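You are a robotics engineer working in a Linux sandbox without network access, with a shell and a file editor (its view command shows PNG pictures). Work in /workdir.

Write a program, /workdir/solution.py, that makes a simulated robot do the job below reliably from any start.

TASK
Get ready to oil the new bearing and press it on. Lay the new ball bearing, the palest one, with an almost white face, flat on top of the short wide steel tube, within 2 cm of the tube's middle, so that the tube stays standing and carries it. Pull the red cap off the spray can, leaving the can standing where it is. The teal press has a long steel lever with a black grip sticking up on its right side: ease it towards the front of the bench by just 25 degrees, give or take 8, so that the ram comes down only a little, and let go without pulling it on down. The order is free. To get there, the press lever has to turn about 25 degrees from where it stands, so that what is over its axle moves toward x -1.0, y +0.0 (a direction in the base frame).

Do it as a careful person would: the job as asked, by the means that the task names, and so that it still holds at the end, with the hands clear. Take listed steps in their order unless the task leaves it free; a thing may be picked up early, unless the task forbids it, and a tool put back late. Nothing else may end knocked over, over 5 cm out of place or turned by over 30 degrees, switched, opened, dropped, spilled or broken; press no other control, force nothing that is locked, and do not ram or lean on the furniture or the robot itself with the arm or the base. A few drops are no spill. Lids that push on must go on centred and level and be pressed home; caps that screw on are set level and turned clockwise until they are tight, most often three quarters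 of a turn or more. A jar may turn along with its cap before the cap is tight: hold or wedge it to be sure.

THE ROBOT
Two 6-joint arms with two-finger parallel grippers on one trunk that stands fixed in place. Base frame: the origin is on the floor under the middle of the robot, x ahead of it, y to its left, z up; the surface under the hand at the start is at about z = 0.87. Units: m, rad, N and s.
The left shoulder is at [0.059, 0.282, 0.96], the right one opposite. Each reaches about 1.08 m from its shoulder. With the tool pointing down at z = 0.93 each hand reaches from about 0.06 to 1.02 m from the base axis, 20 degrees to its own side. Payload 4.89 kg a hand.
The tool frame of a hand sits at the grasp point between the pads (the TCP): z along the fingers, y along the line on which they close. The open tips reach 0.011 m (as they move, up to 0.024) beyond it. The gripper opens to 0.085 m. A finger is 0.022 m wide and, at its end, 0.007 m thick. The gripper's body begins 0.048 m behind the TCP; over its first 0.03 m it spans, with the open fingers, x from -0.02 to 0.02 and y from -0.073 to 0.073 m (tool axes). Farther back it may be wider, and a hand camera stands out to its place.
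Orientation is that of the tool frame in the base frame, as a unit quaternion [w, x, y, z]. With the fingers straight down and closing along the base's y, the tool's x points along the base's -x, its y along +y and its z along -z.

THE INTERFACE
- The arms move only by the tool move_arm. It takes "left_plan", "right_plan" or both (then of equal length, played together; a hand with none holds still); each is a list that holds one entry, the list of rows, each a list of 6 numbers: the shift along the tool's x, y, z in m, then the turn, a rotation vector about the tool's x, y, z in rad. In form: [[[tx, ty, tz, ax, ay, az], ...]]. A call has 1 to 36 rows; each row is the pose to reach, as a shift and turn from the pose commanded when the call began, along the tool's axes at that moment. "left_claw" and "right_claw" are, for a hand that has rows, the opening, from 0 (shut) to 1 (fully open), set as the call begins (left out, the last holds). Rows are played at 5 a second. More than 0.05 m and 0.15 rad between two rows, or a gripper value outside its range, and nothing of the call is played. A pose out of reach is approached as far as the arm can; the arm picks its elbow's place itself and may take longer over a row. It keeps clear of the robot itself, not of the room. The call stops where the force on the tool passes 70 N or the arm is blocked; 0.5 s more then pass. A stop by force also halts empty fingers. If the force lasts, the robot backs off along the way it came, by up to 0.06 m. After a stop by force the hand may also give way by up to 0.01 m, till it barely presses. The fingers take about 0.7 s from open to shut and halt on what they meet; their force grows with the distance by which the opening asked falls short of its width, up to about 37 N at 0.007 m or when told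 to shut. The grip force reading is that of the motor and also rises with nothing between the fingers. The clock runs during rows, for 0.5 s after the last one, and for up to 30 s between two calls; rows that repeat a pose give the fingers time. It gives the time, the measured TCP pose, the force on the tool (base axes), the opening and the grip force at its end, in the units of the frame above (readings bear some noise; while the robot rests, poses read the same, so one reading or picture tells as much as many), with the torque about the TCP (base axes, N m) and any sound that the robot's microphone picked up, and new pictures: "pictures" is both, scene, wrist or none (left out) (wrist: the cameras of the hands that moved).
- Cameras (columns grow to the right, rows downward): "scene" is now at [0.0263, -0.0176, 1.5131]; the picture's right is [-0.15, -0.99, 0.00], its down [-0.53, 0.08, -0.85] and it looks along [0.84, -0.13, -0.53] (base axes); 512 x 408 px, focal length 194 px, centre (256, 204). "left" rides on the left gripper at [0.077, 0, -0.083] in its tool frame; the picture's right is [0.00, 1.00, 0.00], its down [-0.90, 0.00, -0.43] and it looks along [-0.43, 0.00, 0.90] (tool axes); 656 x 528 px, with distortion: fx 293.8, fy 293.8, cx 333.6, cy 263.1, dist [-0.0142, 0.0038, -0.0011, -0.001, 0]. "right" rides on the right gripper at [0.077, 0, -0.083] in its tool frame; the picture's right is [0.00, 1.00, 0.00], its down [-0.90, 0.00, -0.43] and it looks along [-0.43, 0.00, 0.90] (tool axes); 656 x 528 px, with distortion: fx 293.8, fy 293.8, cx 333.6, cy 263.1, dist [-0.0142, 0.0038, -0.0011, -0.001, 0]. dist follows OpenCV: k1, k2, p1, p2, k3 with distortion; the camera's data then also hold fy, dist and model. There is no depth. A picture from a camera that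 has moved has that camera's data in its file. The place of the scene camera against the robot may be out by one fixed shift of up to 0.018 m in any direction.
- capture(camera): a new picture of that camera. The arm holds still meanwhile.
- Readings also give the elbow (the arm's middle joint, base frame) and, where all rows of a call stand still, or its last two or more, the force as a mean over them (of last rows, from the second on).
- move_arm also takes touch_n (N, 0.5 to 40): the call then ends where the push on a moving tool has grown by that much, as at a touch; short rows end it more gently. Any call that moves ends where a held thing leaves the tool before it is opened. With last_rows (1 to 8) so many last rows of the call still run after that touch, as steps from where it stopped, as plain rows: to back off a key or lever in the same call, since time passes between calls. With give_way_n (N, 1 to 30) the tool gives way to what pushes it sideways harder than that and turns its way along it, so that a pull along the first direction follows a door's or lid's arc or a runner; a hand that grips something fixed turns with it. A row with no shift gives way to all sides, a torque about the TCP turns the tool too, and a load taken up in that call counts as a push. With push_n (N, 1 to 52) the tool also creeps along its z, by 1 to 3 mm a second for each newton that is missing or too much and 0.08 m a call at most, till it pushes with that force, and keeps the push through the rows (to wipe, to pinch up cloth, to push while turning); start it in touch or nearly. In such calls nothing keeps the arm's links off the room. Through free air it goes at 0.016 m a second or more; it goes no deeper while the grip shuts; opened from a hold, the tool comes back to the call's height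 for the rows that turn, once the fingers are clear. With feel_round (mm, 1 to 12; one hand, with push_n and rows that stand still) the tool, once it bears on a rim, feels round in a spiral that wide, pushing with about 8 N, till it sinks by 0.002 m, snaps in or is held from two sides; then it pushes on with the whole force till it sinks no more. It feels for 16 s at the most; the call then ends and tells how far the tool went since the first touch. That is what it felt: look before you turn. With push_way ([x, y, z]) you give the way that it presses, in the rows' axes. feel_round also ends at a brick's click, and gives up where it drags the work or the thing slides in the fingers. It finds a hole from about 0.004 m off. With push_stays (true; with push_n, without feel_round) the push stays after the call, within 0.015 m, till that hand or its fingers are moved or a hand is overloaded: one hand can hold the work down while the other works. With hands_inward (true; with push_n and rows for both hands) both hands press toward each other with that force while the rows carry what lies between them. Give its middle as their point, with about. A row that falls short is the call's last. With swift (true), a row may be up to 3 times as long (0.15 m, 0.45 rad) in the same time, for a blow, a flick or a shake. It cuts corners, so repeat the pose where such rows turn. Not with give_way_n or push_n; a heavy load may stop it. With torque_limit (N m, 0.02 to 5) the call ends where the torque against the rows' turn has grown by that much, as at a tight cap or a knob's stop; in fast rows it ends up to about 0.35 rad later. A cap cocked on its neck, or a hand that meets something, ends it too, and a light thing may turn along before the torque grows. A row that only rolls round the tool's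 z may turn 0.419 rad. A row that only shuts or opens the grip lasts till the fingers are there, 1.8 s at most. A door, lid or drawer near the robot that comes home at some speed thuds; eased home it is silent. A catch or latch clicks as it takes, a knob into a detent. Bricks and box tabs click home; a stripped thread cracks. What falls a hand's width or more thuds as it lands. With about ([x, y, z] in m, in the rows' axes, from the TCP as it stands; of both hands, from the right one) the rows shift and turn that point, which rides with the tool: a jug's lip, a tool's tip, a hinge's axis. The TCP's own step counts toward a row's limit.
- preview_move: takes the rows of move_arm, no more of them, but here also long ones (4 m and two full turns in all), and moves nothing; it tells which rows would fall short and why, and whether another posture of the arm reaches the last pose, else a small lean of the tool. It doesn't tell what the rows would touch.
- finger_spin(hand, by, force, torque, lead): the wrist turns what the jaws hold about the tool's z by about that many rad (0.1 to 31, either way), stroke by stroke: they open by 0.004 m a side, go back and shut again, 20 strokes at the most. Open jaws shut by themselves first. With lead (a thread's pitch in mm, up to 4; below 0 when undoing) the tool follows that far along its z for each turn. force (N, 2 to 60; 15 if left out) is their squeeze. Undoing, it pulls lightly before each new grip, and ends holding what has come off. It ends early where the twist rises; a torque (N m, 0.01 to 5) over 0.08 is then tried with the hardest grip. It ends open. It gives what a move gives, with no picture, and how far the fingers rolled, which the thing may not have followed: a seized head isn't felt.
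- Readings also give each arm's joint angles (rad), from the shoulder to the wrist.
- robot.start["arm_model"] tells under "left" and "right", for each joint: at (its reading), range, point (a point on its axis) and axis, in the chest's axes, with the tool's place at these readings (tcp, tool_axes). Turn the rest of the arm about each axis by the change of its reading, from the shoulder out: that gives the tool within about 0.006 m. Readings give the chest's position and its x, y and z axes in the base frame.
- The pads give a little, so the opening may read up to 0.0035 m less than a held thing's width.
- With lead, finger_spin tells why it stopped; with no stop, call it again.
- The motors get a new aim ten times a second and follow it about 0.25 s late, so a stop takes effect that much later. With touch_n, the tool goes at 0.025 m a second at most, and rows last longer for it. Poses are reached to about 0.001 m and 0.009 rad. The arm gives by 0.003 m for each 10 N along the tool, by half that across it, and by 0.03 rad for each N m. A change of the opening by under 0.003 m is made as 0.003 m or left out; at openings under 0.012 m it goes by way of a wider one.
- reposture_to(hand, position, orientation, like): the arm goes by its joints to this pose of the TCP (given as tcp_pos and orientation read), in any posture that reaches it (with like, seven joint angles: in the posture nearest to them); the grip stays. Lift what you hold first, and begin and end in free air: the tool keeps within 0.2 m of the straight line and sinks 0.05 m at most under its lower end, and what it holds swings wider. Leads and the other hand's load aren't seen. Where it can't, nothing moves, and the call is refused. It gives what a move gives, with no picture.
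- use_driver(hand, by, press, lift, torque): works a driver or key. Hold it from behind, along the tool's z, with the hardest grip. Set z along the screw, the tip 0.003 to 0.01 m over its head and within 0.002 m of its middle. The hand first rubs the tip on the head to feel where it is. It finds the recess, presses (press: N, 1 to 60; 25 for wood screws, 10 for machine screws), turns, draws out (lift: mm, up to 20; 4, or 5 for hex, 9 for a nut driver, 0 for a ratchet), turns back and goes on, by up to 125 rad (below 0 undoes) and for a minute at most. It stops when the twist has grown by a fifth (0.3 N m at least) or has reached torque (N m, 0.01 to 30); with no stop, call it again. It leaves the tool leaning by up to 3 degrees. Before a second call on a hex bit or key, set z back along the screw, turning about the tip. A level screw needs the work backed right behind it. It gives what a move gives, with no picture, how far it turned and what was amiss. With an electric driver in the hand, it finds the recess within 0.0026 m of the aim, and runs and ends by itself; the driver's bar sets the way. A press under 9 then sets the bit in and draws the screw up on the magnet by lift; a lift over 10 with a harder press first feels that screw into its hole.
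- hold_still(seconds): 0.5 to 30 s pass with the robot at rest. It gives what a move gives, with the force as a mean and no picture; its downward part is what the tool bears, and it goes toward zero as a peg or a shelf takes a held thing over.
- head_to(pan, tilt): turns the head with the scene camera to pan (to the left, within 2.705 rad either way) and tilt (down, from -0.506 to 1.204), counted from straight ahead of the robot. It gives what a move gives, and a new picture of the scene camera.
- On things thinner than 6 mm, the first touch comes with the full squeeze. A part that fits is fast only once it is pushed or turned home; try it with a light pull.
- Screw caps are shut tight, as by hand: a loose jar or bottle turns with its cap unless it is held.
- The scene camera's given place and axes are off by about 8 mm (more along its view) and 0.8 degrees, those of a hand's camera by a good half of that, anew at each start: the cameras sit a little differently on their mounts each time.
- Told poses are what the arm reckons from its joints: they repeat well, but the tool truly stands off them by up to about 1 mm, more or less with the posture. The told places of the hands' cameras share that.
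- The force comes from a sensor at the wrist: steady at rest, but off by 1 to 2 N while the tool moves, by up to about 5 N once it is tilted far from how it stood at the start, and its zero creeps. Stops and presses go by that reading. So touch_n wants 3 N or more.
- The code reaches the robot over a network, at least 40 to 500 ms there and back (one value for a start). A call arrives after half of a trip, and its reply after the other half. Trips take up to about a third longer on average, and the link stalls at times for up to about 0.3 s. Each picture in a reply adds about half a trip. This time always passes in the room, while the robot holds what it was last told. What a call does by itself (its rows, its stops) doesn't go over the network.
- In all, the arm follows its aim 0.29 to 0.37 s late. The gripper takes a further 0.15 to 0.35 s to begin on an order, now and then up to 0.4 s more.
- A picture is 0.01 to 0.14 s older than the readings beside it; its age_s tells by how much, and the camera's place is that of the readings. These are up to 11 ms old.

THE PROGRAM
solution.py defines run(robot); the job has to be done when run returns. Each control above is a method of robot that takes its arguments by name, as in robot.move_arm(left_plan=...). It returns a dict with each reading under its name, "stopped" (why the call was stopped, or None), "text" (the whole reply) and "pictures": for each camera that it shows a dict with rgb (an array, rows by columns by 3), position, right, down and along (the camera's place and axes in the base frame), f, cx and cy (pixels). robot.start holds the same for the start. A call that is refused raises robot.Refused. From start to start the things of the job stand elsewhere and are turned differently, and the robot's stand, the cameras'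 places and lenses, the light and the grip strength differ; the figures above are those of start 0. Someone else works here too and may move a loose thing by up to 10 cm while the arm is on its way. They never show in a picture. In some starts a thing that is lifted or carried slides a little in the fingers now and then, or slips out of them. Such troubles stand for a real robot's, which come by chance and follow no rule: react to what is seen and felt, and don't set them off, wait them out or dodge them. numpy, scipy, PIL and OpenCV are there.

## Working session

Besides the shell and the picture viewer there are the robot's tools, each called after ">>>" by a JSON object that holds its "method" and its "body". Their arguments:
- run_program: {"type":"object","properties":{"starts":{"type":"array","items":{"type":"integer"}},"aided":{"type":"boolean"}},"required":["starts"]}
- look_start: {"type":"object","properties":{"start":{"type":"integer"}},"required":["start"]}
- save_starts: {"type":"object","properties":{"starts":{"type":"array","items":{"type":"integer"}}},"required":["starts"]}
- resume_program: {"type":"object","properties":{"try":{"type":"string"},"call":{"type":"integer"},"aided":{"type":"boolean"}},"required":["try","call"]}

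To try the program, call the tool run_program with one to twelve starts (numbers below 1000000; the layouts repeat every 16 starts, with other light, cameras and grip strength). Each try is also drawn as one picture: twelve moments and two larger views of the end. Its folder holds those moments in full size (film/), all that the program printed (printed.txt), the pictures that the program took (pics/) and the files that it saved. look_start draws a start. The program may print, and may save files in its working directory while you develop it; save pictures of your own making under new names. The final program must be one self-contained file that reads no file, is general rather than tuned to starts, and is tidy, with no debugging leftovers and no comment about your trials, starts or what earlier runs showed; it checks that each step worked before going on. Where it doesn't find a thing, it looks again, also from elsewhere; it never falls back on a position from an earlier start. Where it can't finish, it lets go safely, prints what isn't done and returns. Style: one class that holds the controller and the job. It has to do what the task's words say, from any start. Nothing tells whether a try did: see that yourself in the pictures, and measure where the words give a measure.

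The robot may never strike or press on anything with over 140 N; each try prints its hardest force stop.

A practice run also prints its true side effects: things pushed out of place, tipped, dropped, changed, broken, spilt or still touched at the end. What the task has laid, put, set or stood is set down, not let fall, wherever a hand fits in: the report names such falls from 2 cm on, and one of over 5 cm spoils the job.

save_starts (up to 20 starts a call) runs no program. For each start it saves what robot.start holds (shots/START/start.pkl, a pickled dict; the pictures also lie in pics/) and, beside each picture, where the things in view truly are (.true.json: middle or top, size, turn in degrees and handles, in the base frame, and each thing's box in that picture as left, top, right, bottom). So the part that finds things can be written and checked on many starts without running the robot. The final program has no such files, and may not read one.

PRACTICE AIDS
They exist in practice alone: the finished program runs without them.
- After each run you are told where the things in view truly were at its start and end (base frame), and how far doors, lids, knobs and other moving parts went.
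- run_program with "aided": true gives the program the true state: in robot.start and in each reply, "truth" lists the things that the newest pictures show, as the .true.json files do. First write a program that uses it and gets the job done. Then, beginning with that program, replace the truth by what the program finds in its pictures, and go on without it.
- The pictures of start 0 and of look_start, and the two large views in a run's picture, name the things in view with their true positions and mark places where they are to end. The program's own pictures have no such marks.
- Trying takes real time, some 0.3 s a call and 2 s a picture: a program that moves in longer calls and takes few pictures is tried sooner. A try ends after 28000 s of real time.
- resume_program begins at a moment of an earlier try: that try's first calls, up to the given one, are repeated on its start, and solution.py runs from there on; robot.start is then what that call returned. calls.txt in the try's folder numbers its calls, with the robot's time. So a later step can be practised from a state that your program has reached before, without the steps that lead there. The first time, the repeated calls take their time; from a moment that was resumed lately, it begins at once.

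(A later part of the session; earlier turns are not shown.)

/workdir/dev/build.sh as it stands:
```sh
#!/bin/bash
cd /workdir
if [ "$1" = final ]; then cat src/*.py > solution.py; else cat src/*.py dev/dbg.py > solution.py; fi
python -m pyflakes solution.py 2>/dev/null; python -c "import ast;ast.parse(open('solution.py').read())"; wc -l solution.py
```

```bash
cd /workdir && cat src/37_room.py src/50_job.py
```

```text
    # ------------------------------------------------------------------ finding room on the bench

    def chart(self, views, centre, half, leave_out=None):
        """A grid on the bench with masks of its bare wood, its flat cloth, both, and where nothing tall stands.

        A bearing at leave_out counts as gone.
        """
        points = self.grid(centre, half, self.bench + CLOTH, 0.0015)
        pairs, likeness = np.zeros((2, *points.shape[:2]))
        shown, woods, grains = [], [], []
        for view in views:
            colour, seen = self.sample(view, points)
            if self.can is not None:
                seen &= ~self.behind_can(view, points)
            shade = np.log(cv2.GaussianBlur(colour, (0, 0), 1.5) + 5)
            warm, yellow = shade[..., 0] - shade[..., 1], shade[..., 1] - shade[..., 2]
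            wood = seen & (warm > 0.1) & (warm < 0.7) & (warm + yellow > 0.4)
            if wood.mean() > 0.02:
                wood = seen & (np.abs(warm - np.median(warm[wood])) < 0.1) & (np.abs(yellow - np.median(yellow[wood])) < 0.18)
            grey = np.log(colour.mean(2) + 20)
            grain = cv2.GaussianBlur(grey, (0, 0), 0.8) - cv2.GaussianBlur(grey, (0, 0), 2.5)
            grain *= seen / (np.sqrt(cv2.GaussianBlur(grain * grain, (0, 0), 1.5)) + 0.002)
            for other in grains:
                likeness += grain * other
                pairs += grain * other != 0
            shown.append(seen)
            woods.append(wood)
            grains.append(grain)
        wood = np.equal(woods, shown).all(0) & np.any(shown, 0)
        flat = cv2.GaussianBlur(likeness, (0, 0), 3) > 0.35 * cv2.GaussianBlur(pairs, (0, 0), 3) + 0.01
        if leave_out is not None:
            flat |= np.linalg.norm((points - leave_out)[..., :2], axis=2) < BEARING_RADIUS + 0.01
        tall = self.overhung(points, views, np.array(woods) | (np.array(shown) & flat))
        return SimpleNamespace(points=points, wood=wood, cloth=flat & ~wood, bare=wood | flat, low=~tall)

    @staticmethod
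    def overhung(points, views, bare):
        """The cells of a grid over which, at some height, no view looks through to a bare part of the bench."""
        step = points[1, 0, 0] - points[0, 0, 0]
        cells = np.zeros(points.shape[:2], bool)
        for height in np.arange(0.022, 0.08, 0.004):
            open_air = np.zeros_like(cells)
            for view, mask in zip(views, bare):
                x, y, z = view.at - points[0, 0]
                spread = z / (z - height)
                onto_bench = np.c_[spread * np.eye(2), (1 - spread) * np.array([y, x]) / step]
                open_air |= cv2.warpAffine(np.uint8(mask), onto_bench, mask.shape, flags=cv2.WARP_INVERSE_MAP) > 0
            cells |= ~open_air
        return cells

    def behind_can(self, view, points):
        """Which points of the bench the can hides in a view."""
        hidden = np.zeros(points.shape[:2], bool)
        for height in np.linspace(0, CAN_HEIGHT, 10):
            crossing = points + (view.at - points) * height / (view.at[2] - self.bench)
            hidden |= np.linalg.norm(crossing[..., :2] - self.can[:2], axis=2) < CAN_RADIUS + 0.005
        return hidden

    @staticmethod
    def room(chart, bare):
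        """A function that tells how far places (x, y) are from whatever is not bare in a chart."""
        points = chart.points
        step = points[1, 0, 0] - points[0, 0, 0]
        things = cv2.morphologyEx(np.uint8(~bare), cv2.MORPH_OPEN, np.ones((4, 4), np.uint8))
        things[[0, -1]] = things[:, [0, -1]] = 1
        distance = step * (cv2.distanceTransform(1 - things, cv2.DIST_L2, 5) - cv2.distanceTransform(things, cv2.DIST_L2, 5))

        def at(places):
            cells = np.clip(np.rint((places[..., :2] - points[0, 0, :2]) / step).astype(int), 0, len(points) - 1)
            return distance[cells[..., 0], cells[..., 1]]
        return at

    # ------------------------------------------------------------------ the job

    def run(self):
        steps = (("pulling the cap off the can", self.cap_is_off, self.pull_cap),
                 ("easing the press lever", self.lever_is_eased, self.ease_lever),
                 ("laying the bearing on the tube", self.bearing_is_laid, self.lay_bearing))
        ready = any(self.guarded(self.set_up_cameras) for _ in range(2))
        undone = [name for name, check, act in steps if not (ready and self.carry_out(check, act))]
        print("Not done: " + "; ".join(undone) if undone else "All three steps are done.")

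    def carry_out(self, check, act):
        """Looks whether a step is done and works on it until it is, or the attempts are used up."""
        for attempt in range(ATTEMPTS + 1):
            if self.guarded(lambda: check() or (attempt < ATTEMPTS and act())):
                return True
        return False

    def guarded(self, work):
        """Runs a piece of work and gives its result. Whatever came of it, each hand gets two tries to park."""
        result = None
        parking = [partial(self.withdraw, hand) for hand in ("right", "right", "left", "left")]
        for part in (work, *parking):
            try:
                result = part() or result
            except (RuntimeError, self.robot.Refused) as trouble:
                print(f"At {self.reading['time']:.0f} s: {trouble}.")
        return result

    def set_up_cameras(self):
        """Looks at the cloth from several sides with both hands to learn how their cameras sit."""
        sway = 0.03 * (len(self.views["left"]) > 1)
        for slant in SLANTS:
            self.move({hand: [self.aimed(np.r_[AREA[hand], self.bench], *slant, distance + sway)]
                       for hand, distance in zip(HANDS, (0.36, 0.42))})
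            for hand in HANDS:
                self.views[hand].append(self.look(hand))
        self.bench = np.mean([self.calibrate(self.views[hand], np.add(AREA[hand], (0.04, 0))) for hand in HANDS]) - CLOTH
        return True

    def posts(self):
        """The things of the job that stand on the bench, as upright posts (x, y, top, radius)."""
        posts = []
        if self.can is not None and self.cap_pulled:
            posts += [(*self.can[:2], self.can[2] - CAP_HEIGHT + 0.008, CAN_RADIUS),
                      (*self.can[:2], self.can[2] - CAN_HEIGHT + NOZZLE_HEIGHT, 0.016)]
        elif self.can is not None:
            posts.append((*self.can, CAN_RADIUS))
        if self.loose_cap is not None:
            posts.append((*self.loose_cap, CAN_RADIUS))
        return posts

    def tube_posts(self):
        return [] if self.tube is None else [(*self.tube, TUBE_RADIUS)]

    def tube_in(self, views, centre):
        """Whether some views show the bare top of the wide tube; notes where it is."""
        tubes = self.rings(views, centre, 0.35, self.bench + TUBE_HEIGHT + CLOTH / 2, TUBE)
        if tubes:
            self.tube = tubes[0].top
        return bool(tubes)

    # ------------------------------------------------------------------ the cap

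    def cap_is_off(self):
        for views, centre in self.search("right", FRONT if self.can is None else self.can, self.bench + CAN_HEIGHT):
            self.tube_in(views, centre)
            caps = self.rings(views, centre, 0.3, self.bench + CAN_HEIGHT + CLOTH / 2, CAP)
            if caps:
                self.can, self.cap_pulled, self.loose_cap = caps[0].top, False, None
                return False
            if self.cap_pulled and self.redness(views, self.can - 0.015 * UP) < 0.5:
                caps = self.rings(views, centre, 0.35, self.bench + CAP_HEIGHT + CLOTH / 2, CAP)
                if caps:
                    self.loose_cap = caps[0].top
                return True
        raise RuntimeError("the spray can is not to be seen")

    def pull_cap(self):
        """The left hand holds the can from the side while the right pulls the cap off and stands it aside."""
        chart = self.chart(self.views["right"], self.can, 0.33)
        yaw = self.hold_can() + 180
        on_cap = np.r_[self.can - 0.018 * UP, yaw, 0]
        way = self.way_for_cap(on_cap, chart)
        self.go("right", self.shifted(on_cap, 0.05 * UP))
        if self.go("right", on_cap, touch_n=5):
            raise RuntimeError("the fingers met something on their way round the cap")
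        self.grasp("right", 2 * CAN_RADIUS, "cap")
        at_rest = self.force("left")
        self.go("right", self.shifted(on_cap, 0.018 * UP), step=0.002)
        if self.force("left")[2] - at_rest[2] > 7:
            self.go("right", on_cap, step=0.003, touch_n=25)
            raise RuntimeError("the cap has not come loose")
        if abs(self.gap("right") - 2 * CAN_RADIUS) > 0.008:
            raise RuntimeError("the fingers slid off the cap")
        self.carrying["right"] = self.cap_pulled = True
        try:
            self.go("right", *way, step=0.02)
            self.set_down("right")
            self.loose_cap = self.place("right")[:3] + 0.018 * UP
        finally:
            self.feel("left", self.shifted(self.place("left"), -0.015 * UP), 3)

    def hold_can(self):
        """Takes the can with the left hand, watching it with the right camera on the way. Gives the hand's yaw."""
        def approach(yaw):
            back = -self.axes((yaw, 90))[:, 2]
            waist = self.can - (CAP_HEIGHT + 0.038) * UP
            return [np.r_[waist + distance * back + height * UP, yaw, 65]
                    for distance, height in ((0.18, 0.16), (0.12, 0.03), (0.07, 0), (0.005, 0))]

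        def cost(yaw):
            room = self.clearance(self.path(approach(yaw), 0.02), self.tube_posts(), FULL_GAP)
            return abs(yaw + 110) / 10000 - min(room, 0.03)
        yaw = min(range(-135, -84, 5), key=cost)
        self.go("right", np.r_[self.can + 0.1 * UP, yaw + 180, 0])
        for stage in range(4):
            self.can = self.confirm(self.look("right"), CAP, self.can, 0.03 if stage < 2 else 0.01)
            if self.go("left", approach(yaw)[stage], **({"touch_n": 5} if stage == 3 else {})):
                raise RuntimeError("the fingers met something on their way round the can")
        self.grasp("left", 2 * CAN_RADIUS, "can")
        self.can = self.confirm(self.look("right"), CAP, self.can, 0.01)
        return yaw

    def way_for_cap(self, on_cap, chart):
        """Spots that take the cap up off the can and down to just over a free, level place."""
        places = chart.points[::10, ::10].reshape(-1, 3)[:, :2]
        on_wood, on_cloth, free = (self.room(chart, mask)(places) for mask in (chart.wood, chart.cloth, chart.bare))
        away = np.linalg.norm(places - self.can[:2], axis=1)
        cost = away + 6 * np.maximum(0.085 - free, 0) + 6 * np.maximum(0.045 - np.maximum(on_wood, on_cloth), 0)
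        if self.tube is not None:
            cost += 4 * np.maximum(0.15 - np.linalg.norm(places - self.tube[:2], axis=1), 0)
        centres, radii = self.balls(self.place("left"), self.gap("left"))
        posts = self.tube_posts() + [(x, y, z + r, r + 0.02) for (x, y, z), r in zip(centres, radii)]
        posts.append((*self.can[:2], self.can[2] - CAN_HEIGHT + NOZZLE_HEIGHT, CAN_RADIUS))
        lifted = self.shifted(on_cap, 0.055 * UP)
        for number in np.argsort(np.where(away > 0.13, cost, np.inf))[:400]:
            aside = self.shifted(lifted, np.r_[places[number] - lifted[:2], 0] * 0.125 / away[number])
            over = np.r_[places[number], self.bench + CAP_HEIGHT + 0.01, on_cap[3:]]
            descent = self.path([aside, over, self.shifted(over, -0.028 * UP)], 0.02)
            if self.clearance(descent, posts, FULL_GAP, CAN_RADIUS + 0.01) > 0.015:
                return lifted, aside, over
        raise RuntimeError("there is no free place for the cap")

    # ------------------------------------------------------------------ the lever

    def find_press(self):
        views = []
        for yaw in (0, -35, 35):
            views += self.look_from("right", [(0.5, y, self.bench + 0.43, yaw, 55) for y in (-0.5, -0.22)])
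            column = self.teal_column(views)
            if column is not None:
                return column
        raise RuntimeError("the press is not to be seen")

    def lever_lean(self):
        return np.arctan2(*(self.grip - self.axle)[[0, 2]])

    def lever_is_eased(self):
        guess = self.find_press() + (self.bench + GRIP_HEIGHT) * UP if self.grip is None else self.grip
        views = []
        for yaws, distance in (((8, 32), 0.33), ((44, 20), 0.4), ((-5, -20), 0.4)):
            views += self.look_from("right", [self.aimed(guess, yaw, 72, distance) for yaw in yaws])
            found = self.grip_in(views, guess)
            if found:
                break
        else:
            raise RuntimeError("the lever's grip is not to be seen")
        self.grip, lean = found
        if self.axle is None:
            self.axle = self.grip - LEVER_LENGTH * np.array([np.sin(lean), 0, np.cos(lean)])
            self.lever_goal = lean - LEVER_TURN
        return abs(self.lever_lean() - self.lever_goal) < np.radians(4)

    def ease_lever(self):
        """Takes the grip from the front and leads it along its arc."""
        at_grip = np.r_[self.grip, 0, 90]
        self.go("right", self.shifted(at_grip, (-0.16, 0, 0)), right_claw=0.7)
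        self.go("right", self.shifted(at_grip, (-0.05, 0, 0)))
        if self.go("right", at_grip, touch_n=8):
            raise RuntimeError("the fingers met something on their way round the lever's grip")
        self.grasp("right", 2 * GRIP_RADIUS, "lever's grip")
        leans = np.linspace(self.lever_lean(), self.lever_goal, 6)[1:]
        arc = [self.axle + LEVER_LENGTH * np.array([np.sin(lean), 0, np.cos(lean)]) for lean in leans]
        self.go("right", *[np.r_[point, 0, 90] for point in arc], step=0.006)
        self.grip = arc[-1]
        self.fingers("right", 0.065)

    # ------------------------------------------------------------------ the bearing

    def bearing_is_laid(self):
        """Looks for the tube: True if it carries a bearing, False if it is bare."""
        for views, centre in self.search("left", FRONT if self.tube is None else self.tube, self.bench + TUBE_HEIGHT):
            if self.tube is not None:
                for bearing in self.rings(views, self.tube, 0.06, self.tube[2] + BEARING_HEIGHT, BEARING):
                    if np.linalg.norm(bearing.top - BEARING_HEIGHT * UP - self.tube) < 0.015:
                        return True
            if self.tube_in(views, centre):
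                return False
        raise RuntimeError("the wide tube is not to be seen")

    def find_new_bearing(self):
        """The top of the palest bearing on the bench. Looks from other places while the choice is not clear."""
        for tries, (views, centre) in enumerate(self.search("left", self.bearing_lead, self.bench)):
            rings = self.rings(views, centre, 0.25, self.bench + BEARING_HEIGHT + CLOTH / 2, BEARING)
            tops = [ring.top for ring in rings if all(np.linalg.norm(ring.top - old) > 0.02 for old in self.old_bearings)]
            shades = [self.paleness(views, top) for top in tops]
            leads = [min((np.nansum(shade - other) for other in shades if other is not shade),
                         default=len(self.old_bearings)) for shade in shades]
            if tops and (max(leads) > 0.3 or tries > 1):
                self.bearing_lead = tops.pop(int(np.argmax(leads)))
                self.old_bearings += tops
                return self.bearing_lead
        raise RuntimeError("the new bearing is not to be seen")

    def pick_bearing(self, top):
        """Takes the bearing by its outer ring, as low as the fingers can go."""
        chart = self.chart(self.views["left"], top, 0.15, top)
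        floor_room, head_room = self.room(chart, chart.bare), self.room(chart, chart.low)

        def free(yaw):
            return self.clearance(np.r_[top + 0.01 * UP, yaw, 0][None], self.posts() + self.tube_posts(), PICK_GAP)

        def cost(yaw):
            sides = np.outer((-1, 1), self.axes((yaw, 0))[:, 1])
            tips, knuckles = floor_room(top + 0.034 * sides).min(), head_room(top + 0.062 * sides).min()
            comfort = min(tips, 0.018) + 0.3 * min(knuckles, 0.025) + 5 * min(free(yaw), 0.02)
            return self.overturned(np.r_[top, yaw, 0][None]) + abs(yaw - 20) / 30000 - comfort
        yaw = min(YAWS, key=cost)
        if free(yaw) < -0.01:
            raise RuntimeError("there is no room for the hand round the bearing")
        self.go("left", np.r_[top[:2], self.bench + OVERHEAD, yaw, 0], settle=0, left_claw=PICK_GAP / FULL_GAP)
        for height, reach in ((0.09, 0.02), (0.035, 0.008)):
            self.go("left", np.r_[top + height * UP, yaw, 0])
            top = self.confirm(self.look("left"), BEARING, top, reach)
        ground = np.r_[top + (PICK_REACH - BEARING_HEIGHT) * UP, yaw, 0]
        self.go("left", self.shifted(ground, 0.018 * UP), settle=1)
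        self.feel("left", self.shifted(ground, -0.008 * UP), 4)
        if self.place("left")[2] > ground[2] + 0.004:
            raise RuntimeError("a finger came down on something beside the bearing")
        self.go("left", np.r_[top[:2], self.place("left")[2] + 0.0035, yaw, 0], settle=1)
        self.grasp("left", 2 * BEARING_RADIUS, "bearing")
        self.carrying["left"] = True

    def bearing_in_hand(self, view):
        """Where the middle of the held bearing's lower face is from the TCP. Hides the bearing in the view."""
        position, axes = view.tool
        score, top = self.circles_near(view, position + HOLD_DEPTH * axes[:, 2], BEARING_RADIUS, 0.012)
        if score < 0.6:
            raise RuntimeError("the bearing does not lie level in the fingers")
        turn = np.linspace(0, 2 * np.pi, 16)
        rim = (BEARING_RADIUS + 0.002) * np.stack([np.cos(turn), np.sin(turn), 0 * turn], -1)
        self.hide(view, np.r_[top + rim - position, top + rim - BEARING_HEIGHT * UP - position] @ axes)
        return top - BEARING_HEIGHT * UP - position

    def way_to_tube(self, chart):
        """Spots that take the bearing to a place beside the tube from where that is seen.

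        From a low start the way winds over open bench, close above it; failing that it leads over everything.
        """
        here, posts, level = self.place("left"), self.posts(), self.tube[2] + 0.055
        starts_low = here[2] < level + 0.01
        here[2] = level
        high = (self.bench + OVERHEAD - level) * UP
        nodes = chart.points[::10, ::10].reshape(-1, 3).copy()
        leeway = np.minimum(np.linalg.norm((nodes - self.tube)[:, :2], axis=1) - 0.13,
                            self.room(chart, chart.low)(nodes) - 0.035)
        nodes[:, 2] = level - np.clip(2 * leeway, 0, 0.04)
        front_edge = chart.points[chart.wood.mean(1) > 0.15][:, 0, 0].min(initial=here[0])
        hazard = (np.maximum(0.06 - self.room(chart, chart.bare)(nodes), 0)
                  + 4 * np.maximum(front_edge + 0.1 - nodes[:, 0], 0))
        tree = KDTree(nodes[:, :2])
        links, start = tree.sparse_distance_matrix(tree, 0.035, output_type="coo_matrix"), tree.query(here[:2])[1]

        def squeeze(paths):
            free = self.clearance(paths, posts, PICK_GAP, BEARING_RADIUS)
            return 30 * np.maximum(0.03 - free, 0) + 10 * self.overturned(paths)
        options = []
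        for yaw in YAWS:
            turned, over = np.r_[here[:3], yaw, 0], np.r_[self.tube[:2], level, yaw, 0]
            spots = np.c_[nodes, np.tile((yaw, 0), (len(nodes), 1))]
            tolls = 1 + 30 * hazard + 20 * squeeze(spots[:, None])
            costs, before = dijkstra(links.multiply(tolls), indices=start, return_predecessors=True)
            for offset in ((-0.05, 0, 0), (0, 0.075, 0), (0, -0.075, 0)):
                beside = self.shifted(over, self.axes(over) @ offset)
                landing = self.path([beside, over, self.shifted(over, -0.03 * UP)], 0.02)
                way = [tree.query(beside[:2])[1]]
                effort = abs(yaw - here[3]) / 1000 + 2 * squeeze(landing) + 5 * hazard[way[0]]
                options.append((effort + 3, [self.shifted(here, high), self.shifted(beside, high), beside]))
                if starts_low:
                    effort += costs[way[0]] + squeeze(self.path([here, turned], 0.02))
                    while way[0] != start:
                        way.insert(0, before[way[0]])
                    rise = [here, turned] if abs(yaw - here[3]) > 5 else [spots[start]]
                    options.append((effort, [*rise, *spots[way[1:-1]], beside]))
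        return min(options, key=lambda option: option[0])[1]

    def bring_bearing(self, chart):
        """Carries the bearing to the tube, following that if it was moved. Gives the spot to let go at."""
        lost = False
        for _ in range(3):
            if lost:
                self.go("left", self.shifted(self.place("left"), 0.16 * UP))
                for views, centre in self.search("left", self.tube, self.tube[2]):
                    if self.tube_in(views, centre):
                        break
            self.go("left", *self.way_to_tube(chart), step=0.036)
            view = self.look("left")
            hang = self.bearing_in_hand(view)
            score, top = self.ring_near(view, self.tube, TUBE, 0.13)
            lost = score < TUBE.least
            if not lost:
                moved, self.tube = np.linalg.norm(top - self.tube), top
                if moved < 0.012:
                    return np.r_[top - hang, self.place("left")[3], 0]
        raise RuntimeError("the tube does not stay where it is")

    def lay_bearing(self):
        tube_views = self.views["left"]
        top = self.find_new_bearing()
        chart = self.chart(tube_views + self.views["left"], (top + self.tube) / 2, 0.42, top)
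        self.pick_bearing(top)
        try:
            resting = self.bring_bearing(chart)
            self.go("left", self.shifted(resting, 0.015 * UP), step=0.015)
            if not self.feel("left", self.shifted(resting, -0.01 * UP), 3):
                raise RuntimeError("the bearing did not come to rest on the tube")
            self.release("left")
        finally:
            self.bearing_lead = self.place("left")[:3]


def run(robot):
    BenchJob(robot).run()
```

```bash
cd /workdir && dev/build.sh && ls runs
```

```text
981 solution.py
002_start0
003_start0
004_start0
005_start16
005_start17
005_start18
005_start19
005_start21
005_start22
005_start23
005_start24
005_start26
005_start27
005_start29
005_start30
006_start32
006_start34
006_start46
007_start33
007_start35
007_start36
007_start37
007_start38
007_start39
007_start40
007_start41
007_start42
007_start43
007_start44
007_start45
008_start47
008_start48
008_start49
008_start50
008_start51
008_start52
008_start53
008_start54
008_start55
008_start56
008_start58
008_start62
009_start33
009_start36
009_start48
```

>>> {"method": "run_program", "body": {"starts": [64,65,66,69,70,72,74,78,79]}}

```text
start 64: the program ran to its end; ended at 289 s after 115 calls; force stops 0; side effects: none; picture: runs/010_start64/film.png
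truly, at the start (base frame, m): new bearing middle [0.637, 0.37, 0.882], turned -120.0 degrees; wide drift tube middle [0.367, 0.001, 0.89], turned 18.0 degrees; penetrating oil can middle [0.512, 0.111, 0.951], turned 146.0 degrees; press lever middle [0.925, -0.428, 1.402], turned to 0.0 degrees (shut 0.0, open 190.0); lid middle [0.512, 0.111, 1.023], turned 146.0 degrees; press ram middle [0.83, -0.37, 1.325], slid to 0.0 (shut 0.0, open 0.112); narrow drift tube middle [0.63, -0.2, 0.9], turned -90.0 degrees; safety goggles middle [0.371, -0.324, 0.907], turned -78.0 degrees; long bolt middle [0.658, 0.244, 0.884], turned 131.0 degrees; grub screw middle [0.635, 0.211, 0.879], turned 131.0 degrees; inner ring middle [0.637, 0.37, 0.882], turned to 0.0 degrees (shut 0.0, open 360.0); pulley screw middle [0.664, 0.201, 0.885], turned -90.0 degrees; long bolt middle [0.665, 0.233, 0.882], turned 13.0 degrees; rubber foot middle [0.635, 0.179, 0.882], turned -90.0 degrees; belt pulley middle [0.664, 0.201, 0.884], turned -90.0 degrees; long bolt middle [0.685, 0.249, 0.884], turned -3.0 degrees
truly, at the end (base frame, m): new bearing middle [0.365, 0.001, 0.915], turned -150.0 degrees; wide drift tube middle [0.367, 0.001, 0.89], turned 18.0 degrees; penetrating oil can middle [0.512, 0.111, 0.951], turned 146.0 degrees; press lever middle [0.867, -0.428, 1.41], turned to 23.8 degrees (shut 0.0, open 190.0); rubber mallet middle [0.54, -0.42, 0.899], turned -82.0 degrees; safety goggles middle [0.371, -0.324, 0.907], turned -78.0 degrees; motor end shield middle [0.701, 0.502, 0.916], turned -49.0 degrees; old bearing middle [0.688, 0.457, 0.882], turned -70.0 degrees; steel parts dish middle [0.7, -0.57, 0.891], turned -90.0 degrees; press ram middle [0.83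, -0.37, 1.311], slid to 0.0137 (shut 0.0, open 0.112)
truly, parts that move: press lever turns from 0 (shut) to 190 (open) degrees: 0 at the start, 0 to 23.8 on the way, 23.8 at the end; press ram slides from 0 (shut) to 112 (open) mm: 0 at the start, 0 to 13.7 on the way, 13.7 at the end; inner ring turns from 0 (shut) to 360 (open) degrees: 0 at the start, -0.1 to 0 on the way, -0.1 at the end; inner ring turns from 0 (shut) to 360 (open) degrees: 0 at the start, 0 to 0 on the way, 0 at the end; inner ring turns from 0 (shut) to 360 (open) degrees: 0 at the start, 0 to 0 on the way, 0 at the end
At 102 s: the right hand does not get to [0.57, 0.11, 1.3, 0.0, -22.0].
At 113 s: the right hand does not get to [0.57, 0.11, 1.3, 0.0, -22.0].
At 125 s: the right hand does not get to [0.57, 0.11, 1.3, 0.0, -22.0].
At 137 s: the right hand does not get to [0.57, 0.11, 1.3, 0.0, -22.0].
At 149 s: the right hand does not get to [0.57, 0.11, 1.3, 0.0, -22.0].
Not done: pulling the cap off the can

start 65: the program ran to its end; ended at 207 s after 101 calls; force stops 0; side effects: none; picture: runs/010_start65/film.png
truly, at the start (base frame, m): new bearing middle [0.587, 0.42, 0.882], turned -120.0 degrees; wide drift tube middle [0.292, -0.06, 0.89], turned -175.0 degrees; penetrating oil can middle [0.348, 0.095, 0.951], turned 58.0 degrees; press lever middle [0.875, -0.378, 1.402], turned to 0.0 degrees (shut 0.0, open 190.0); press ram middle [0.78, -0.32, 1.325], slid to 0.0 (shut 0.0, open 0.112); lid middle [0.348, 0.095, 1.023], turned 58.0 degrees; pulley screw middle [0.614, 0.251, 0.885], turned -90.0 degrees; long bolt middle [0.608, 0.294, 0.884], turned 131.0 degrees; rubber foot middle [0.585, 0.229, 0.882], turned -90.0 degrees; narrow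 drift tube middle [0.58, -0.15, 0.9], turned -90.0 degrees; belt pulley middle [0.614, 0.251, 0.884], turned -90.0 degrees; long bolt middle [0.615, 0.283, 0.882], turned 13.0 degrees; long bolt middle [0.616, 0.274, 0.88], turned 147.0 degrees; long bolt middle [0.635, 0.299, 0.884], turned -3.0 degrees; short screw middle [0.631, 0.264, 0.881], turned 75.0 degrees; short driver bit middle [0.647, 0.242, 0.886], turned 61.0 degrees
truly, at the end (base frame, m): new bearing middle [0.287, -0.053, 0.915], turned -90.0 degrees; wide drift tube middle [0.292, -0.06, 0.89], turned -175.0 degrees; penetrating oil can middle [0.348, 0.095, 0.951], turned 58.0 degrees; press lever middle [0.816, -0.378, 1.41], turned to 24.1 degrees (shut 0.0, open 190.0); rubber mallet middle [0.49, -0.37, 0.899], turned -82.0 degrees; motor end shield middle [0.651, 0.552, 0.916], turned -49.0 degrees; old bearing middle [0.638, 0.507, 0.882], turned -70.0 degrees; steel parts dish middle [0.65, -0.52, 0.891], turned -90.0 degrees; safety goggles middle [0.32, -0.27, 0.907], turned -80.0 degrees; press ram middle [0.78, -0.32, 1.311], slid to 0.0139 (shut 0.0, open 0.112)
truly, parts that move: press lever turns from 0 (shut) to 190 (open) degrees: 0 at the start, 0 to 24.1 on the way, 24.1 at the end; press ram slides from 0 (shut) to 112 (open) mm: 0 at the start, 0 to 13.9 on the way, 13.9 at the end; inner ring turns from 0 (shut) to 360 (open) degrees: 0 at the start, -0.1 to 0 on the way, -0.1 at the end; inner ring turns from 0 (shut) to 360 (open) degrees: 0 at the start, 0 to 0 on the way, 0 at the end; inner ring turns from 0 (shut) to 360 (open) degrees: 0 at the start, 0 to 0 on the way, 0 at the end
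At 186 s: what the left hand carried has slipped out.
All three steps are done.

start 66: the program ran to its end; ended at 289 s after 126 calls; force stops 0; side effects: none; picture: runs/010_start66/film.png
truly, at the start (base frame, m): new bearing middle [0.587, 0.37, 0.882], turned -120.0 degrees; wide drift tube middle [0.357, 0.034, 0.89], turned -10.0 degrees; penetrating oil can middle [0.393, -0.043, 0.951], turned 66.0 degrees; press lever middle [0.875, -0.428, 1.402], turned to 0.0 degrees (shut 0.0, open 190.0); press ram middle [0.78, -0.37, 1.325], slid to 0.0 (shut 0.0, open 0.112); lid middle [0.393, -0.043, 1.023], turned 66.0 degrees; narrow drift tube middle [0.58, -0.2, 0.9], turned -90.0 degrees; long bolt middle [0.608, 0.244, 0.884], turned 131.0 degrees; pulley screw middle [0.614, 0.201, 0.885], turned -90.0 degrees; grub screw middle [0.585, 0.211, 0.879], turned 131.0 degrees; long bolt middle [0.615, 0.233, 0.882], turned 13.0 degrees; inner ring middle [0.587, 0.37, 0.882], turned to 0.0 degrees (shut 0.0, open 360.0); long bolt middle [0.635, 0.249, 0.884], turned -3.0 degrees; belt pulley middle [0.614, 0.201, 0.884], turned -90.0 degrees; rubber foot middle [0.585, 0.179, 0.882], turned -90.0 degrees; long bolt middle [0.616, 0.224, 0.88], turned 147.0 degrees
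truly, at the end (base frame, m): new bearing middle [0.357, 0.035, 0.915], turned 122.0 degrees; wide drift tube middle [0.357, 0.034, 0.89], turned -10.0 degrees; penetrating oil can middle [0.392, -0.043, 0.951], turned 66.0 degrees; press lever middle [0.816, -0.428, 1.41], turned to 23.9 degrees (shut 0.0, open 190.0); rubber mallet middle [0.49, -0.42, 0.899], turned -82.0 degrees; safety goggles middle [0.327, -0.322, 0.907], turned -79.0 degrees; motor end shield middle [0.651, 0.502, 0.916], turned -49.0 degrees; press ram middle [0.78, -0.37, 1.311], slid to 0.0138 (shut 0.0, open 0.112); old bearing middle [0.638, 0.457, 0.882], turned -70.0 degrees; steel parts dish middle [0.65, -0.57, 0.891], turned -90.0 degrees
truly, parts that move: press lever turns from 0 (shut) to 190 (open) degrees: 0 at the start, 0 to 23.9 on the way, 23.9 at the end; press ram slides from 0 (shut) to 112 (open) mm: 0 at the start, 0 to 13.8 on the way, 13.8 at the end; inner ring turns from 0 (shut) to 360 (open) degrees: 0 at the start, 0 to 0.1 on the way, 0 at the end; inner ring turns from 0 (shut) to 360 (open) degrees: 0 at the start, 0 to 0 on the way, 0 at the end; inner ring turns from 0 (shut) to 360 (open) degrees: 0 at the start, 0 to 0 on the way, 0 at the end; inner ring turns from 0 (shut) to 360 (open) degrees: 0.1 at the start, 0.1 to 0.1 on the way, 0.1 at the end
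At 203 s: what the left hand carried has slipped out.
All three steps are done.

start 69: the program ran to its end; ended at 237 s after 102 calls; force stops 0; side effects: none; picture: runs/010_start69/film.png
truly, at the start (base frame, m): new bearing middle [0.587, 0.37, 0.882], turned -120.0 degrees; wide drift tube middle [0.438, 0.0, 0.89], turned -163.0 degrees; penetrating oil can middle [0.268, -0.03, 0.951], turned 178.0 degrees; press lever middle [0.875, -0.428, 1.402], turned to 0.0 degrees (shut 0.0, open 190.0); press ram middle [0.78, -0.37, 1.325], slid to 0.0 (shut 0.0, open 0.112); narrow drift tube middle [0.58, -0.2, 0.9], turned -90.0 degrees; long bolt middle [0.608, 0.244, 0.884], turned 131.0 degrees; pulley screw middle [0.614, 0.201, 0.885], turned -90.0 degrees; grub screw middle [0.585, 0.211, 0.879], turned 131.0 degrees; long bolt middle [0.615, 0.233, 0.882], turned 13.0 degrees; inner ring middle [0.587, 0.37, 0.882], turned to 0.0 degrees (shut 0.0, open 360.0); long bolt middle [0.635, 0.249, 0.884], turned -3.0 degrees; belt pulley middle [0.614, 0.201, 0.884], turned -90.0 degrees; rubber foot middle [0.585, 0.179, 0.882], turned -90.0 degrees; long bolt middle [0.616, 0.224, 0.88], turned 147.0 degrees; short screw middle [0.631, 0.214, 0.881], turned 75.0 degrees
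truly, at the end (base frame, m): new bearing middle [0.441, 0.001, 0.915], turned -120.0 degrees; wide drift tube middle [0.438, 0.0, 0.89], turned -163.0 degrees; penetrating oil can middle [0.268, -0.03, 0.951], turned 178.0 degrees; press lever middle [0.817, -0.428, 1.41], turned to 23.8 degrees (shut 0.0, open 190.0); rubber mallet middle [0.49, -0.42, 0.899], turned -82.0 degrees; safety goggles middle [0.327, -0.321, 0.907], turned -79.0 degrees; motor end shield middle [0.651, 0.502, 0.916], turned -49.0 degrees; press ram middle [0.78, -0.37, 1.311], slid to 0.0137 (shut 0.0, open 0.112); old bearing middle [0.638, 0.457, 0.882], turned -70.0 degrees; steel parts dish middle [0.65, -0.57, 0.891], turned -90.0 degrees
truly, parts that move: press lever turns from 0 (shut) to 190 (open) degrees: 0 at the start, 0 to 23.8 on the way, 23.8 at the end; press ram slides from 0 (shut) to 112 (open) mm: 0 at the start, 0 to 13.7 on the way, 13.7 at the end; inner ring turns from 0 (shut) to 360 (open) degrees: 0 at the start, 0 to 0 on the way, -0 at the end; inner ring turns from 0 (shut) to 360 (open) degrees: 0 at the start, 0 to 0 on the way, 0 at the end; inner ring turns from 0 (shut) to 360 (open) degrees: 0 at the start, 0 to 0 on the way, 0 at the end
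All three steps are done.

start 70: the program ran to its end; ended at 217 s after 102 calls; force stops 0; side effects: none; picture: runs/010_start70/film.png
truly, at the start (base frame, m): new bearing middle [0.637, 0.37, 0.882], turned -120.0 degrees; wide drift tube middle [0.468, -0.143, 0.89], turned -27.0 degrees; penetrating oil can middle [0.475, 0.064, 0.951], turned -29.0 degrees; press lever middle [0.925, -0.428, 1.402], turned to 0.0 degrees (shut 0.0, open 190.0); lid middle [0.475, 0.064, 1.023], turned -29.0 degrees; press ram middle [0.83, -0.37, 1.325], slid to 0.0 (shut 0.0, open 0.112); narrow drift tube middle [0.63, -0.2, 0.9], turned -90.0 degrees; safety goggles middle [0.371, -0.324, 0.907], turned -78.0 degrees; long bolt middle [0.658, 0.244, 0.884], turned 131.0 degrees; grub screw middle [0.635, 0.211, 0.879], turned 131.0 degrees; inner ring middle [0.637, 0.37, 0.882], turned to 0.0 degrees (shut 0.0, open 360.0); pulley screw middle [0.664, 0.201, 0.885], turned -90.0 degrees; long bolt middle [0.665, 0.233, 0.882], turned 13.0 degrees; rubber foot middle [0.635, 0.179, 0.882], turned -90.0 degrees; belt pulley middle [0.664, 0.201, 0.884], turned -90.0 degrees; long bolt middle [0.685, 0.249, 0.884], turned -3.0 degrees
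truly, at the end (base frame, m): new bearing middle [0.467, -0.142, 0.915], turned -150.0 degrees; wide drift tube middle [0.468, -0.143, 0.89], turned -27.0 degrees; penetrating oil can middle [0.473, 0.064, 0.951], turned -30.0 degrees; press lever middle [0.866, -0.428, 1.41], turned to 23.9 degrees (shut 0.0, open 190.0); rubber mallet middle [0.54, -0.42, 0.899], turned -82.0 degrees; safety goggles middle [0.371, -0.324, 0.907], turned -78.0 degrees; motor end shield middle [0.701, 0.502, 0.916], turned -49.0 degrees; old bearing middle [0.688, 0.457, 0.882], turned -70.0 degrees; steel parts dish middle [0.7, -0.57, 0.891], turned -90.0 degrees; press ram middle [0.83, -0.37, 1.311], slid to 0.0138 (shut 0.0, open 0.112)
truly, parts that move: press lever turns from 0 (shut) to 190 (open) degrees: 0 at the start, 0 to 23.9 on the way, 23.9 at the end; press ram slides from 0 (shut) to 112 (open) mm: 0 at the start, 0 to 13.8 on the way, 13.8 at the end; inner ring turns from 0 (shut) to 360 (open) degrees: 0 at the start, 0 to 0 on the way, -0 at the end; inner ring turns from 0 (shut) to 360 (open) degrees: 0 at the start, 0 to 0 on the way, 0 at the end; inner ring turns from 0 (shut) to 360 (open) degrees: 0 at the start, 0 to 0 on the way, 0 at the end
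All three steps are done.

start 72: the program ran to its end; ended at 221 s after 103 calls; force stops 0; side effects: none; picture: runs/010_start72/film.png
truly, at the start (base frame, m): new bearing middle [0.587, 0.42, 0.882], turned -120.0 degrees; wide drift tube middle [0.47, -0.042, 0.89], turned 92.0 degrees; penetrating oil can middle [0.374, -0.033, 0.951], turned 32.0 degrees; press lever middle [0.875, -0.378, 1.402], turned to 0.0 degrees (shut 0.0, open 190.0); press ram middle [0.78, -0.32, 1.325], slid to 0.0 (shut 0.0, open 0.112); lid middle [0.374, -0.033, 1.023], turned 32.0 degrees; pulley screw middle [0.614, 0.251, 0.885], turned -90.0 degrees; long bolt middle [0.608, 0.294, 0.884], turned 131.0 degrees; rubber foot middle [0.585, 0.229, 0.882], turned -90.0 degrees; narrow drift tube middle [0.58, -0.15, 0.9], turned -90.0 degrees; belt pulley middle [0.614, 0.251, 0.884], turned -90.0 degrees; long bolt middle [0.615, 0.283, 0.882], turned 13.0 degrees; long bolt middle [0.616, 0.274, 0.88], turned 147.0 degrees; long bolt middle [0.635, 0.299, 0.884], turned -3.0 degrees; short screw middle [0.631, 0.264, 0.881], turned 75.0 degrees; short driver bit middle [0.647, 0.242, 0.886], turned 61.0 degrees
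truly, at the end (base frame, m): new bearing middle [0.47, -0.042, 0.915], turned 180.0 degrees; wide drift tube middle [0.47, -0.042, 0.89], turned 92.0 degrees; penetrating oil can middle [0.374, -0.033, 0.951], turned 32.0 degrees; press lever middle [0.816, -0.378, 1.41], turned to 24.0 degrees (shut 0.0, open 190.0); rubber mallet middle [0.49, -0.37, 0.899], turned -82.0 degrees; motor end shield middle [0.651, 0.552, 0.916], turned -49.0 degrees; old bearing middle [0.638, 0.507, 0.882], turned -70.0 degrees; steel parts dish middle [0.65, -0.52, 0.891], turned -90.0 degrees; safety goggles middle [0.32, -0.27, 0.907], turned -80.0 degrees; press ram middle [0.78, -0.32, 1.311], slid to 0.0138 (shut 0.0, open 0.112); long bolt middle [0.608, 0.294, 0.884], turned 131.0 degrees; long bolt middle [0.615, 0.283, 0.882], turned 13.0 degrees; grub screw middle [0.585, 0.261, 0.879], turned 131.0 degrees
truly, parts that move: press lever turns from 0 (shut) to 190 (open) degrees: 0 at the start, 0 to 24 on the way, 24 at the end; press ram slides from 0 (shut) to 112 (open) mm: 0 at the start, 0 to 13.8 on the way, 13.8 at the end; inner ring turns from 0 (shut) to 360 (open) degrees: 0 at the start, 0 to 0 on the way, -0 at the end; inner ring turns from 0 (shut) to 360 (open) degrees: 0 at the start, 0 to 0 on the way, 0 at the end; inner ring turns from 0 (shut) to 360 (open) degrees: 0 at the start, 0 to 0 on the way, 0 at the end
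All three steps are done.

start 74: the program ran to its end; ended at 629 s after 249 calls; force stops 0; side effects: none; picture: runs/010_start74/film.png
truly, at the start (base frame, m): new bearing middle [0.587, 0.37, 0.882], turned -120.0 degrees; wide drift tube middle [0.314, -0.036, 0.89], turned 34.0 degrees; penetrating oil can middle [0.361, 0.056, 0.951], turned -173.0 degrees; press lever middle [0.875, -0.428, 1.402], turned to 0.0 degrees (shut 0.0, open 190.0); press ram middle [0.78, -0.37, 1.325], slid to 0.0 (shut 0.0, open 0.112); lid middle [0.361, 0.056, 1.023], turned -173.0 degrees; narrow drift tube middle [0.58, -0.2, 0.9], turned -90.0 degrees; long bolt middle [0.608, 0.244, 0.884], turned 131.0 degrees; pulley screw middle [0.614, 0.201, 0.885], turned -90.0 degrees; grub screw middle [0.585, 0.211, 0.879], turned 131.0 degrees; long bolt middle [0.615, 0.233, 0.882], turned 13.0 degrees; inner ring middle [0.587, 0.37, 0.882], turned to 0.0 degrees (shut 0.0, open 360.0); long bolt middle [0.635, 0.249, 0.884], turned -3.0 degrees; belt pulley middle [0.614, 0.201, 0.884], turned -90.0 degrees; rubber foot middle [0.585, 0.179, 0.882], turned -90.0 degrees; long bolt middle [0.616, 0.224, 0.88], turned 147.0 degrees
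truly, at the end (base frame, m): new bearing middle [0.299, -0.029, 0.915], turned -39.0 degrees; wide drift tube middle [0.311, -0.034, 0.89], turned 41.0 degrees; penetrating oil can middle [0.36, 0.056, 0.951], turned -174.0 degrees; press lever middle [0.817, -0.428, 1.41], turned to 23.8 degrees (shut 0.0, open 190.0); rubber mallet middle [0.49, -0.42, 0.899], turned -82.0 degrees; safety goggles middle [0.327, -0.321, 0.907], turned -79.0 degrees; motor end shield middle [0.651, 0.502, 0.916], turned -49.0 degrees; press ram middle [0.78, -0.37, 1.311], slid to 0.0137 (shut 0.0, open 0.112); old bearing middle [0.638, 0.457, 0.882], turned -70.0 degrees; steel parts dish middle [0.65, -0.57, 0.891], turned -90.0 degrees
truly, parts that move: press lever turns from 0 (shut) to 190 (open) degrees: 0 at the start, 0 to 23.8 on the way, 23.8 at the end; press ram slides from 0 (shut) to 112 (open) mm: 0 at the start, 0 to 13.7 on the way, 13.7 at the end; inner ring turns from 0 (shut) to 360 (open) degrees: 0 at the start, -5.1 to 0 on the way, -5.1 at the end; inner ring turns from 0 (shut) to 360 (open) degrees: 0 at the start, 0 to 0 on the way, 0 at the end; inner ring turns from 0 (shut) to 360 (open) degrees: 0 at the start, 0 to 0 on the way, 0 at the end
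At 213 s: what the left hand carried has slipped out.
At 293 s: the wide tube is not to be seen.
At 376 s: the wide tube is not to be seen.
At 460 s: the wide tube is not to be seen.
At 541 s: the wide tube is not to be seen.
At 620 s: the wide tube is not to be seen.
Not done: laying the bearing on the tube

start 78: the program ran to its end; ended at 229 s after 103 calls; force stops 0; side effects: none; picture: runs/010_start78/film.png
truly, at the start (base frame, m): new bearing middle [0.587, 0.32, 0.882], turned -120.0 degrees; wide drift tube middle [0.447, -0.169, 0.89], turned -75.0 degrees; penetrating oil can middle [0.435, -0.082, 0.951], turned 46.0 degrees; press lever middle [0.875, -0.478, 1.402], turned to 0.0 degrees (shut 0.0, open 190.0); lid middle [0.435, -0.082, 1.023], turned 46.0 degrees; narrow drift tube middle [0.58, -0.25, 0.9], turned -90.0 degrees; inner ring middle [0.587, 0.32, 0.882], turned to 0.0 degrees (shut 0.0, open 360.0); long bolt middle [0.608, 0.194, 0.884], turned 131.0 degrees; long bolt middle [0.635, 0.199, 0.884], turned -3.0 degrees; long bolt middle [0.615, 0.183, 0.882], turned 13.0 degrees; grub screw middle [0.585, 0.161, 0.879], turned 131.0 degrees; pulley screw middle [0.614, 0.151, 0.885], turned -90.0 degrees; long bolt middle [0.616, 0.174, 0.88], turned 147.0 degrees; belt pulley middle [0.614, 0.151, 0.884], turned -90.0 degrees; rubber foot middle [0.585, 0.129, 0.882], turned -90.0 degrees; short screw middle [0.631, 0.164, 0.881], turned 75.0 degrees
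truly, at the end (base frame, m): new bearing middle [0.446, -0.17, 0.915], turned -75.0 degrees; wide drift tube middle [0.447, -0.169, 0.89], turned -75.0 degrees; penetrating oil can middle [0.435, -0.082, 0.951], turned 46.0 degrees; press lever middle [0.816, -0.478, 1.41], turned to 24.2 degrees (shut 0.0, open 190.0); rubber mallet middle [0.49, -0.47, 0.899], turned -82.0 degrees; safety goggles middle [0.331, -0.376, 0.907], turned -81.0 degrees; press ram middle [0.78, -0.42, 1.311], slid to 0.0139 (shut 0.0, open 0.112); motor end shield middle [0.651, 0.452, 0.916], turned -49.0 degrees; old bearing middle [0.638, 0.407, 0.882], turned -70.0 degrees; steel parts dish middle [0.65, -0.62, 0.891], turned -90.0 degrees; narrow drift tube middle [0.58, -0.25, 0.9], turned -90.0 degrees
truly, parts that move: press lever turns from 0 (shut) to 190 (open) degrees: 0 at the start, 0 to 24.2 on the way, 24.2 at the end; inner ring turns from 0 (shut) to 360 (open) degrees: 0 at the start, -0.3 to 0 on the way, -0.3 at the end; inner ring turns from 0 (shut) to 360 (open) degrees: 0 at the start, 0 to 0 on the way, 0 at the end; inner ring turns from 0 (shut) to 360 (open) degrees: 0 at the start, 0 to 0 on the way, 0 at the end; press ram slides from 0 (shut) to 112 (open) mm: 0 at the start, 0 to 13.9 on the way, 13.9 at the end
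All three steps are done.

start 79: the program ran to its end; ended at 215 s after 103 calls; force stops 0; side effects: none; picture: runs/010_start79/film.png
truly, at the start (base frame, m): new bearing middle [0.637, 0.37, 0.882], turned -120.0 degrees; wide drift tube middle [0.412, -0.139, 0.89], turned -136.0 degrees; penetrating oil can middle [0.359, 0.066, 0.951], turned 67.0 degrees; press lever middle [0.925, -0.428, 1.402], turned to 0.0 degrees (shut 0.0, open 190.0); lid middle [0.359, 0.066, 1.023], turned 67.0 degrees; press ram middle [0.83, -0.37, 1.325], slid to 0.0 (shut 0.0, open 0.112); narrow drift tube middle [0.63, -0.2, 0.9], turned -90.0 degrees; safety goggles middle [0.371, -0.324, 0.907], turned -78.0 degrees; long bolt middle [0.658, 0.244, 0.884], turned 131.0 degrees; grub screw middle [0.635, 0.211, 0.879], turned 131.0 degrees; inner ring middle [0.637, 0.37, 0.882], turned to 0.0 degrees (shut 0.0, open 360.0); pulley screw middle [0.664, 0.201, 0.885], turned -90.0 degrees; long bolt middle [0.665, 0.233, 0.882], turned 13.0 degrees; rubber foot middle [0.635, 0.179, 0.882], turned -90.0 degrees; belt pulley middle [0.664, 0.201, 0.884], turned -90.0 degrees; long bolt middle [0.685, 0.249, 0.884], turned -3.0 degrees
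truly, at the end (base frame, m): new bearing middle [0.414, -0.14, 0.915], turned -136.0 degrees; wide drift tube middle [0.412, -0.139, 0.89], turned -136.0 degrees; penetrating oil can middle [0.359, 0.066, 0.951], turned 67.0 degrees; press lever middle [0.866, -0.428, 1.41], turned to 24.1 degrees (shut 0.0, open 190.0); rubber mallet middle [0.54, -0.42, 0.899], turned -82.0 degrees; safety goggles middle [0.371, -0.324, 0.907], turned -78.0 degrees; motor end shield middle [0.701, 0.502, 0.916], turned -49.0 degrees; old bearing middle [0.688, 0.457, 0.882], turned -70.0 degrees; steel parts dish middle [0.7, -0.57, 0.891], turned -90.0 degrees; press ram middle [0.83, -0.37, 1.311], slid to 0.0139 (shut 0.0, open 0.112)
truly, parts that move: press lever turns from 0 (shut) to 190 (open) degrees: 0 at the start, 0 to 24.1 on the way, 24.1 at the end; press ram slides from 0 (shut) to 112 (open) mm: 0 at the start, 0 to 13.9 on the way, 13.9 at the end; inner ring turns from 0 (shut) to 360 (open) degrees: 0 at the start, 0 to 0 on the way, -0 at the end; inner ring turns from 0 (shut) to 360 (open) degrees: 0 at the start, 0 to 0 on the way, 0 at the end; inner ring turns from 0 (shut) to 360 (open) degrees: 0 at the start, 0 to 0 on the way, 0 at the end
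All three steps are done.
```

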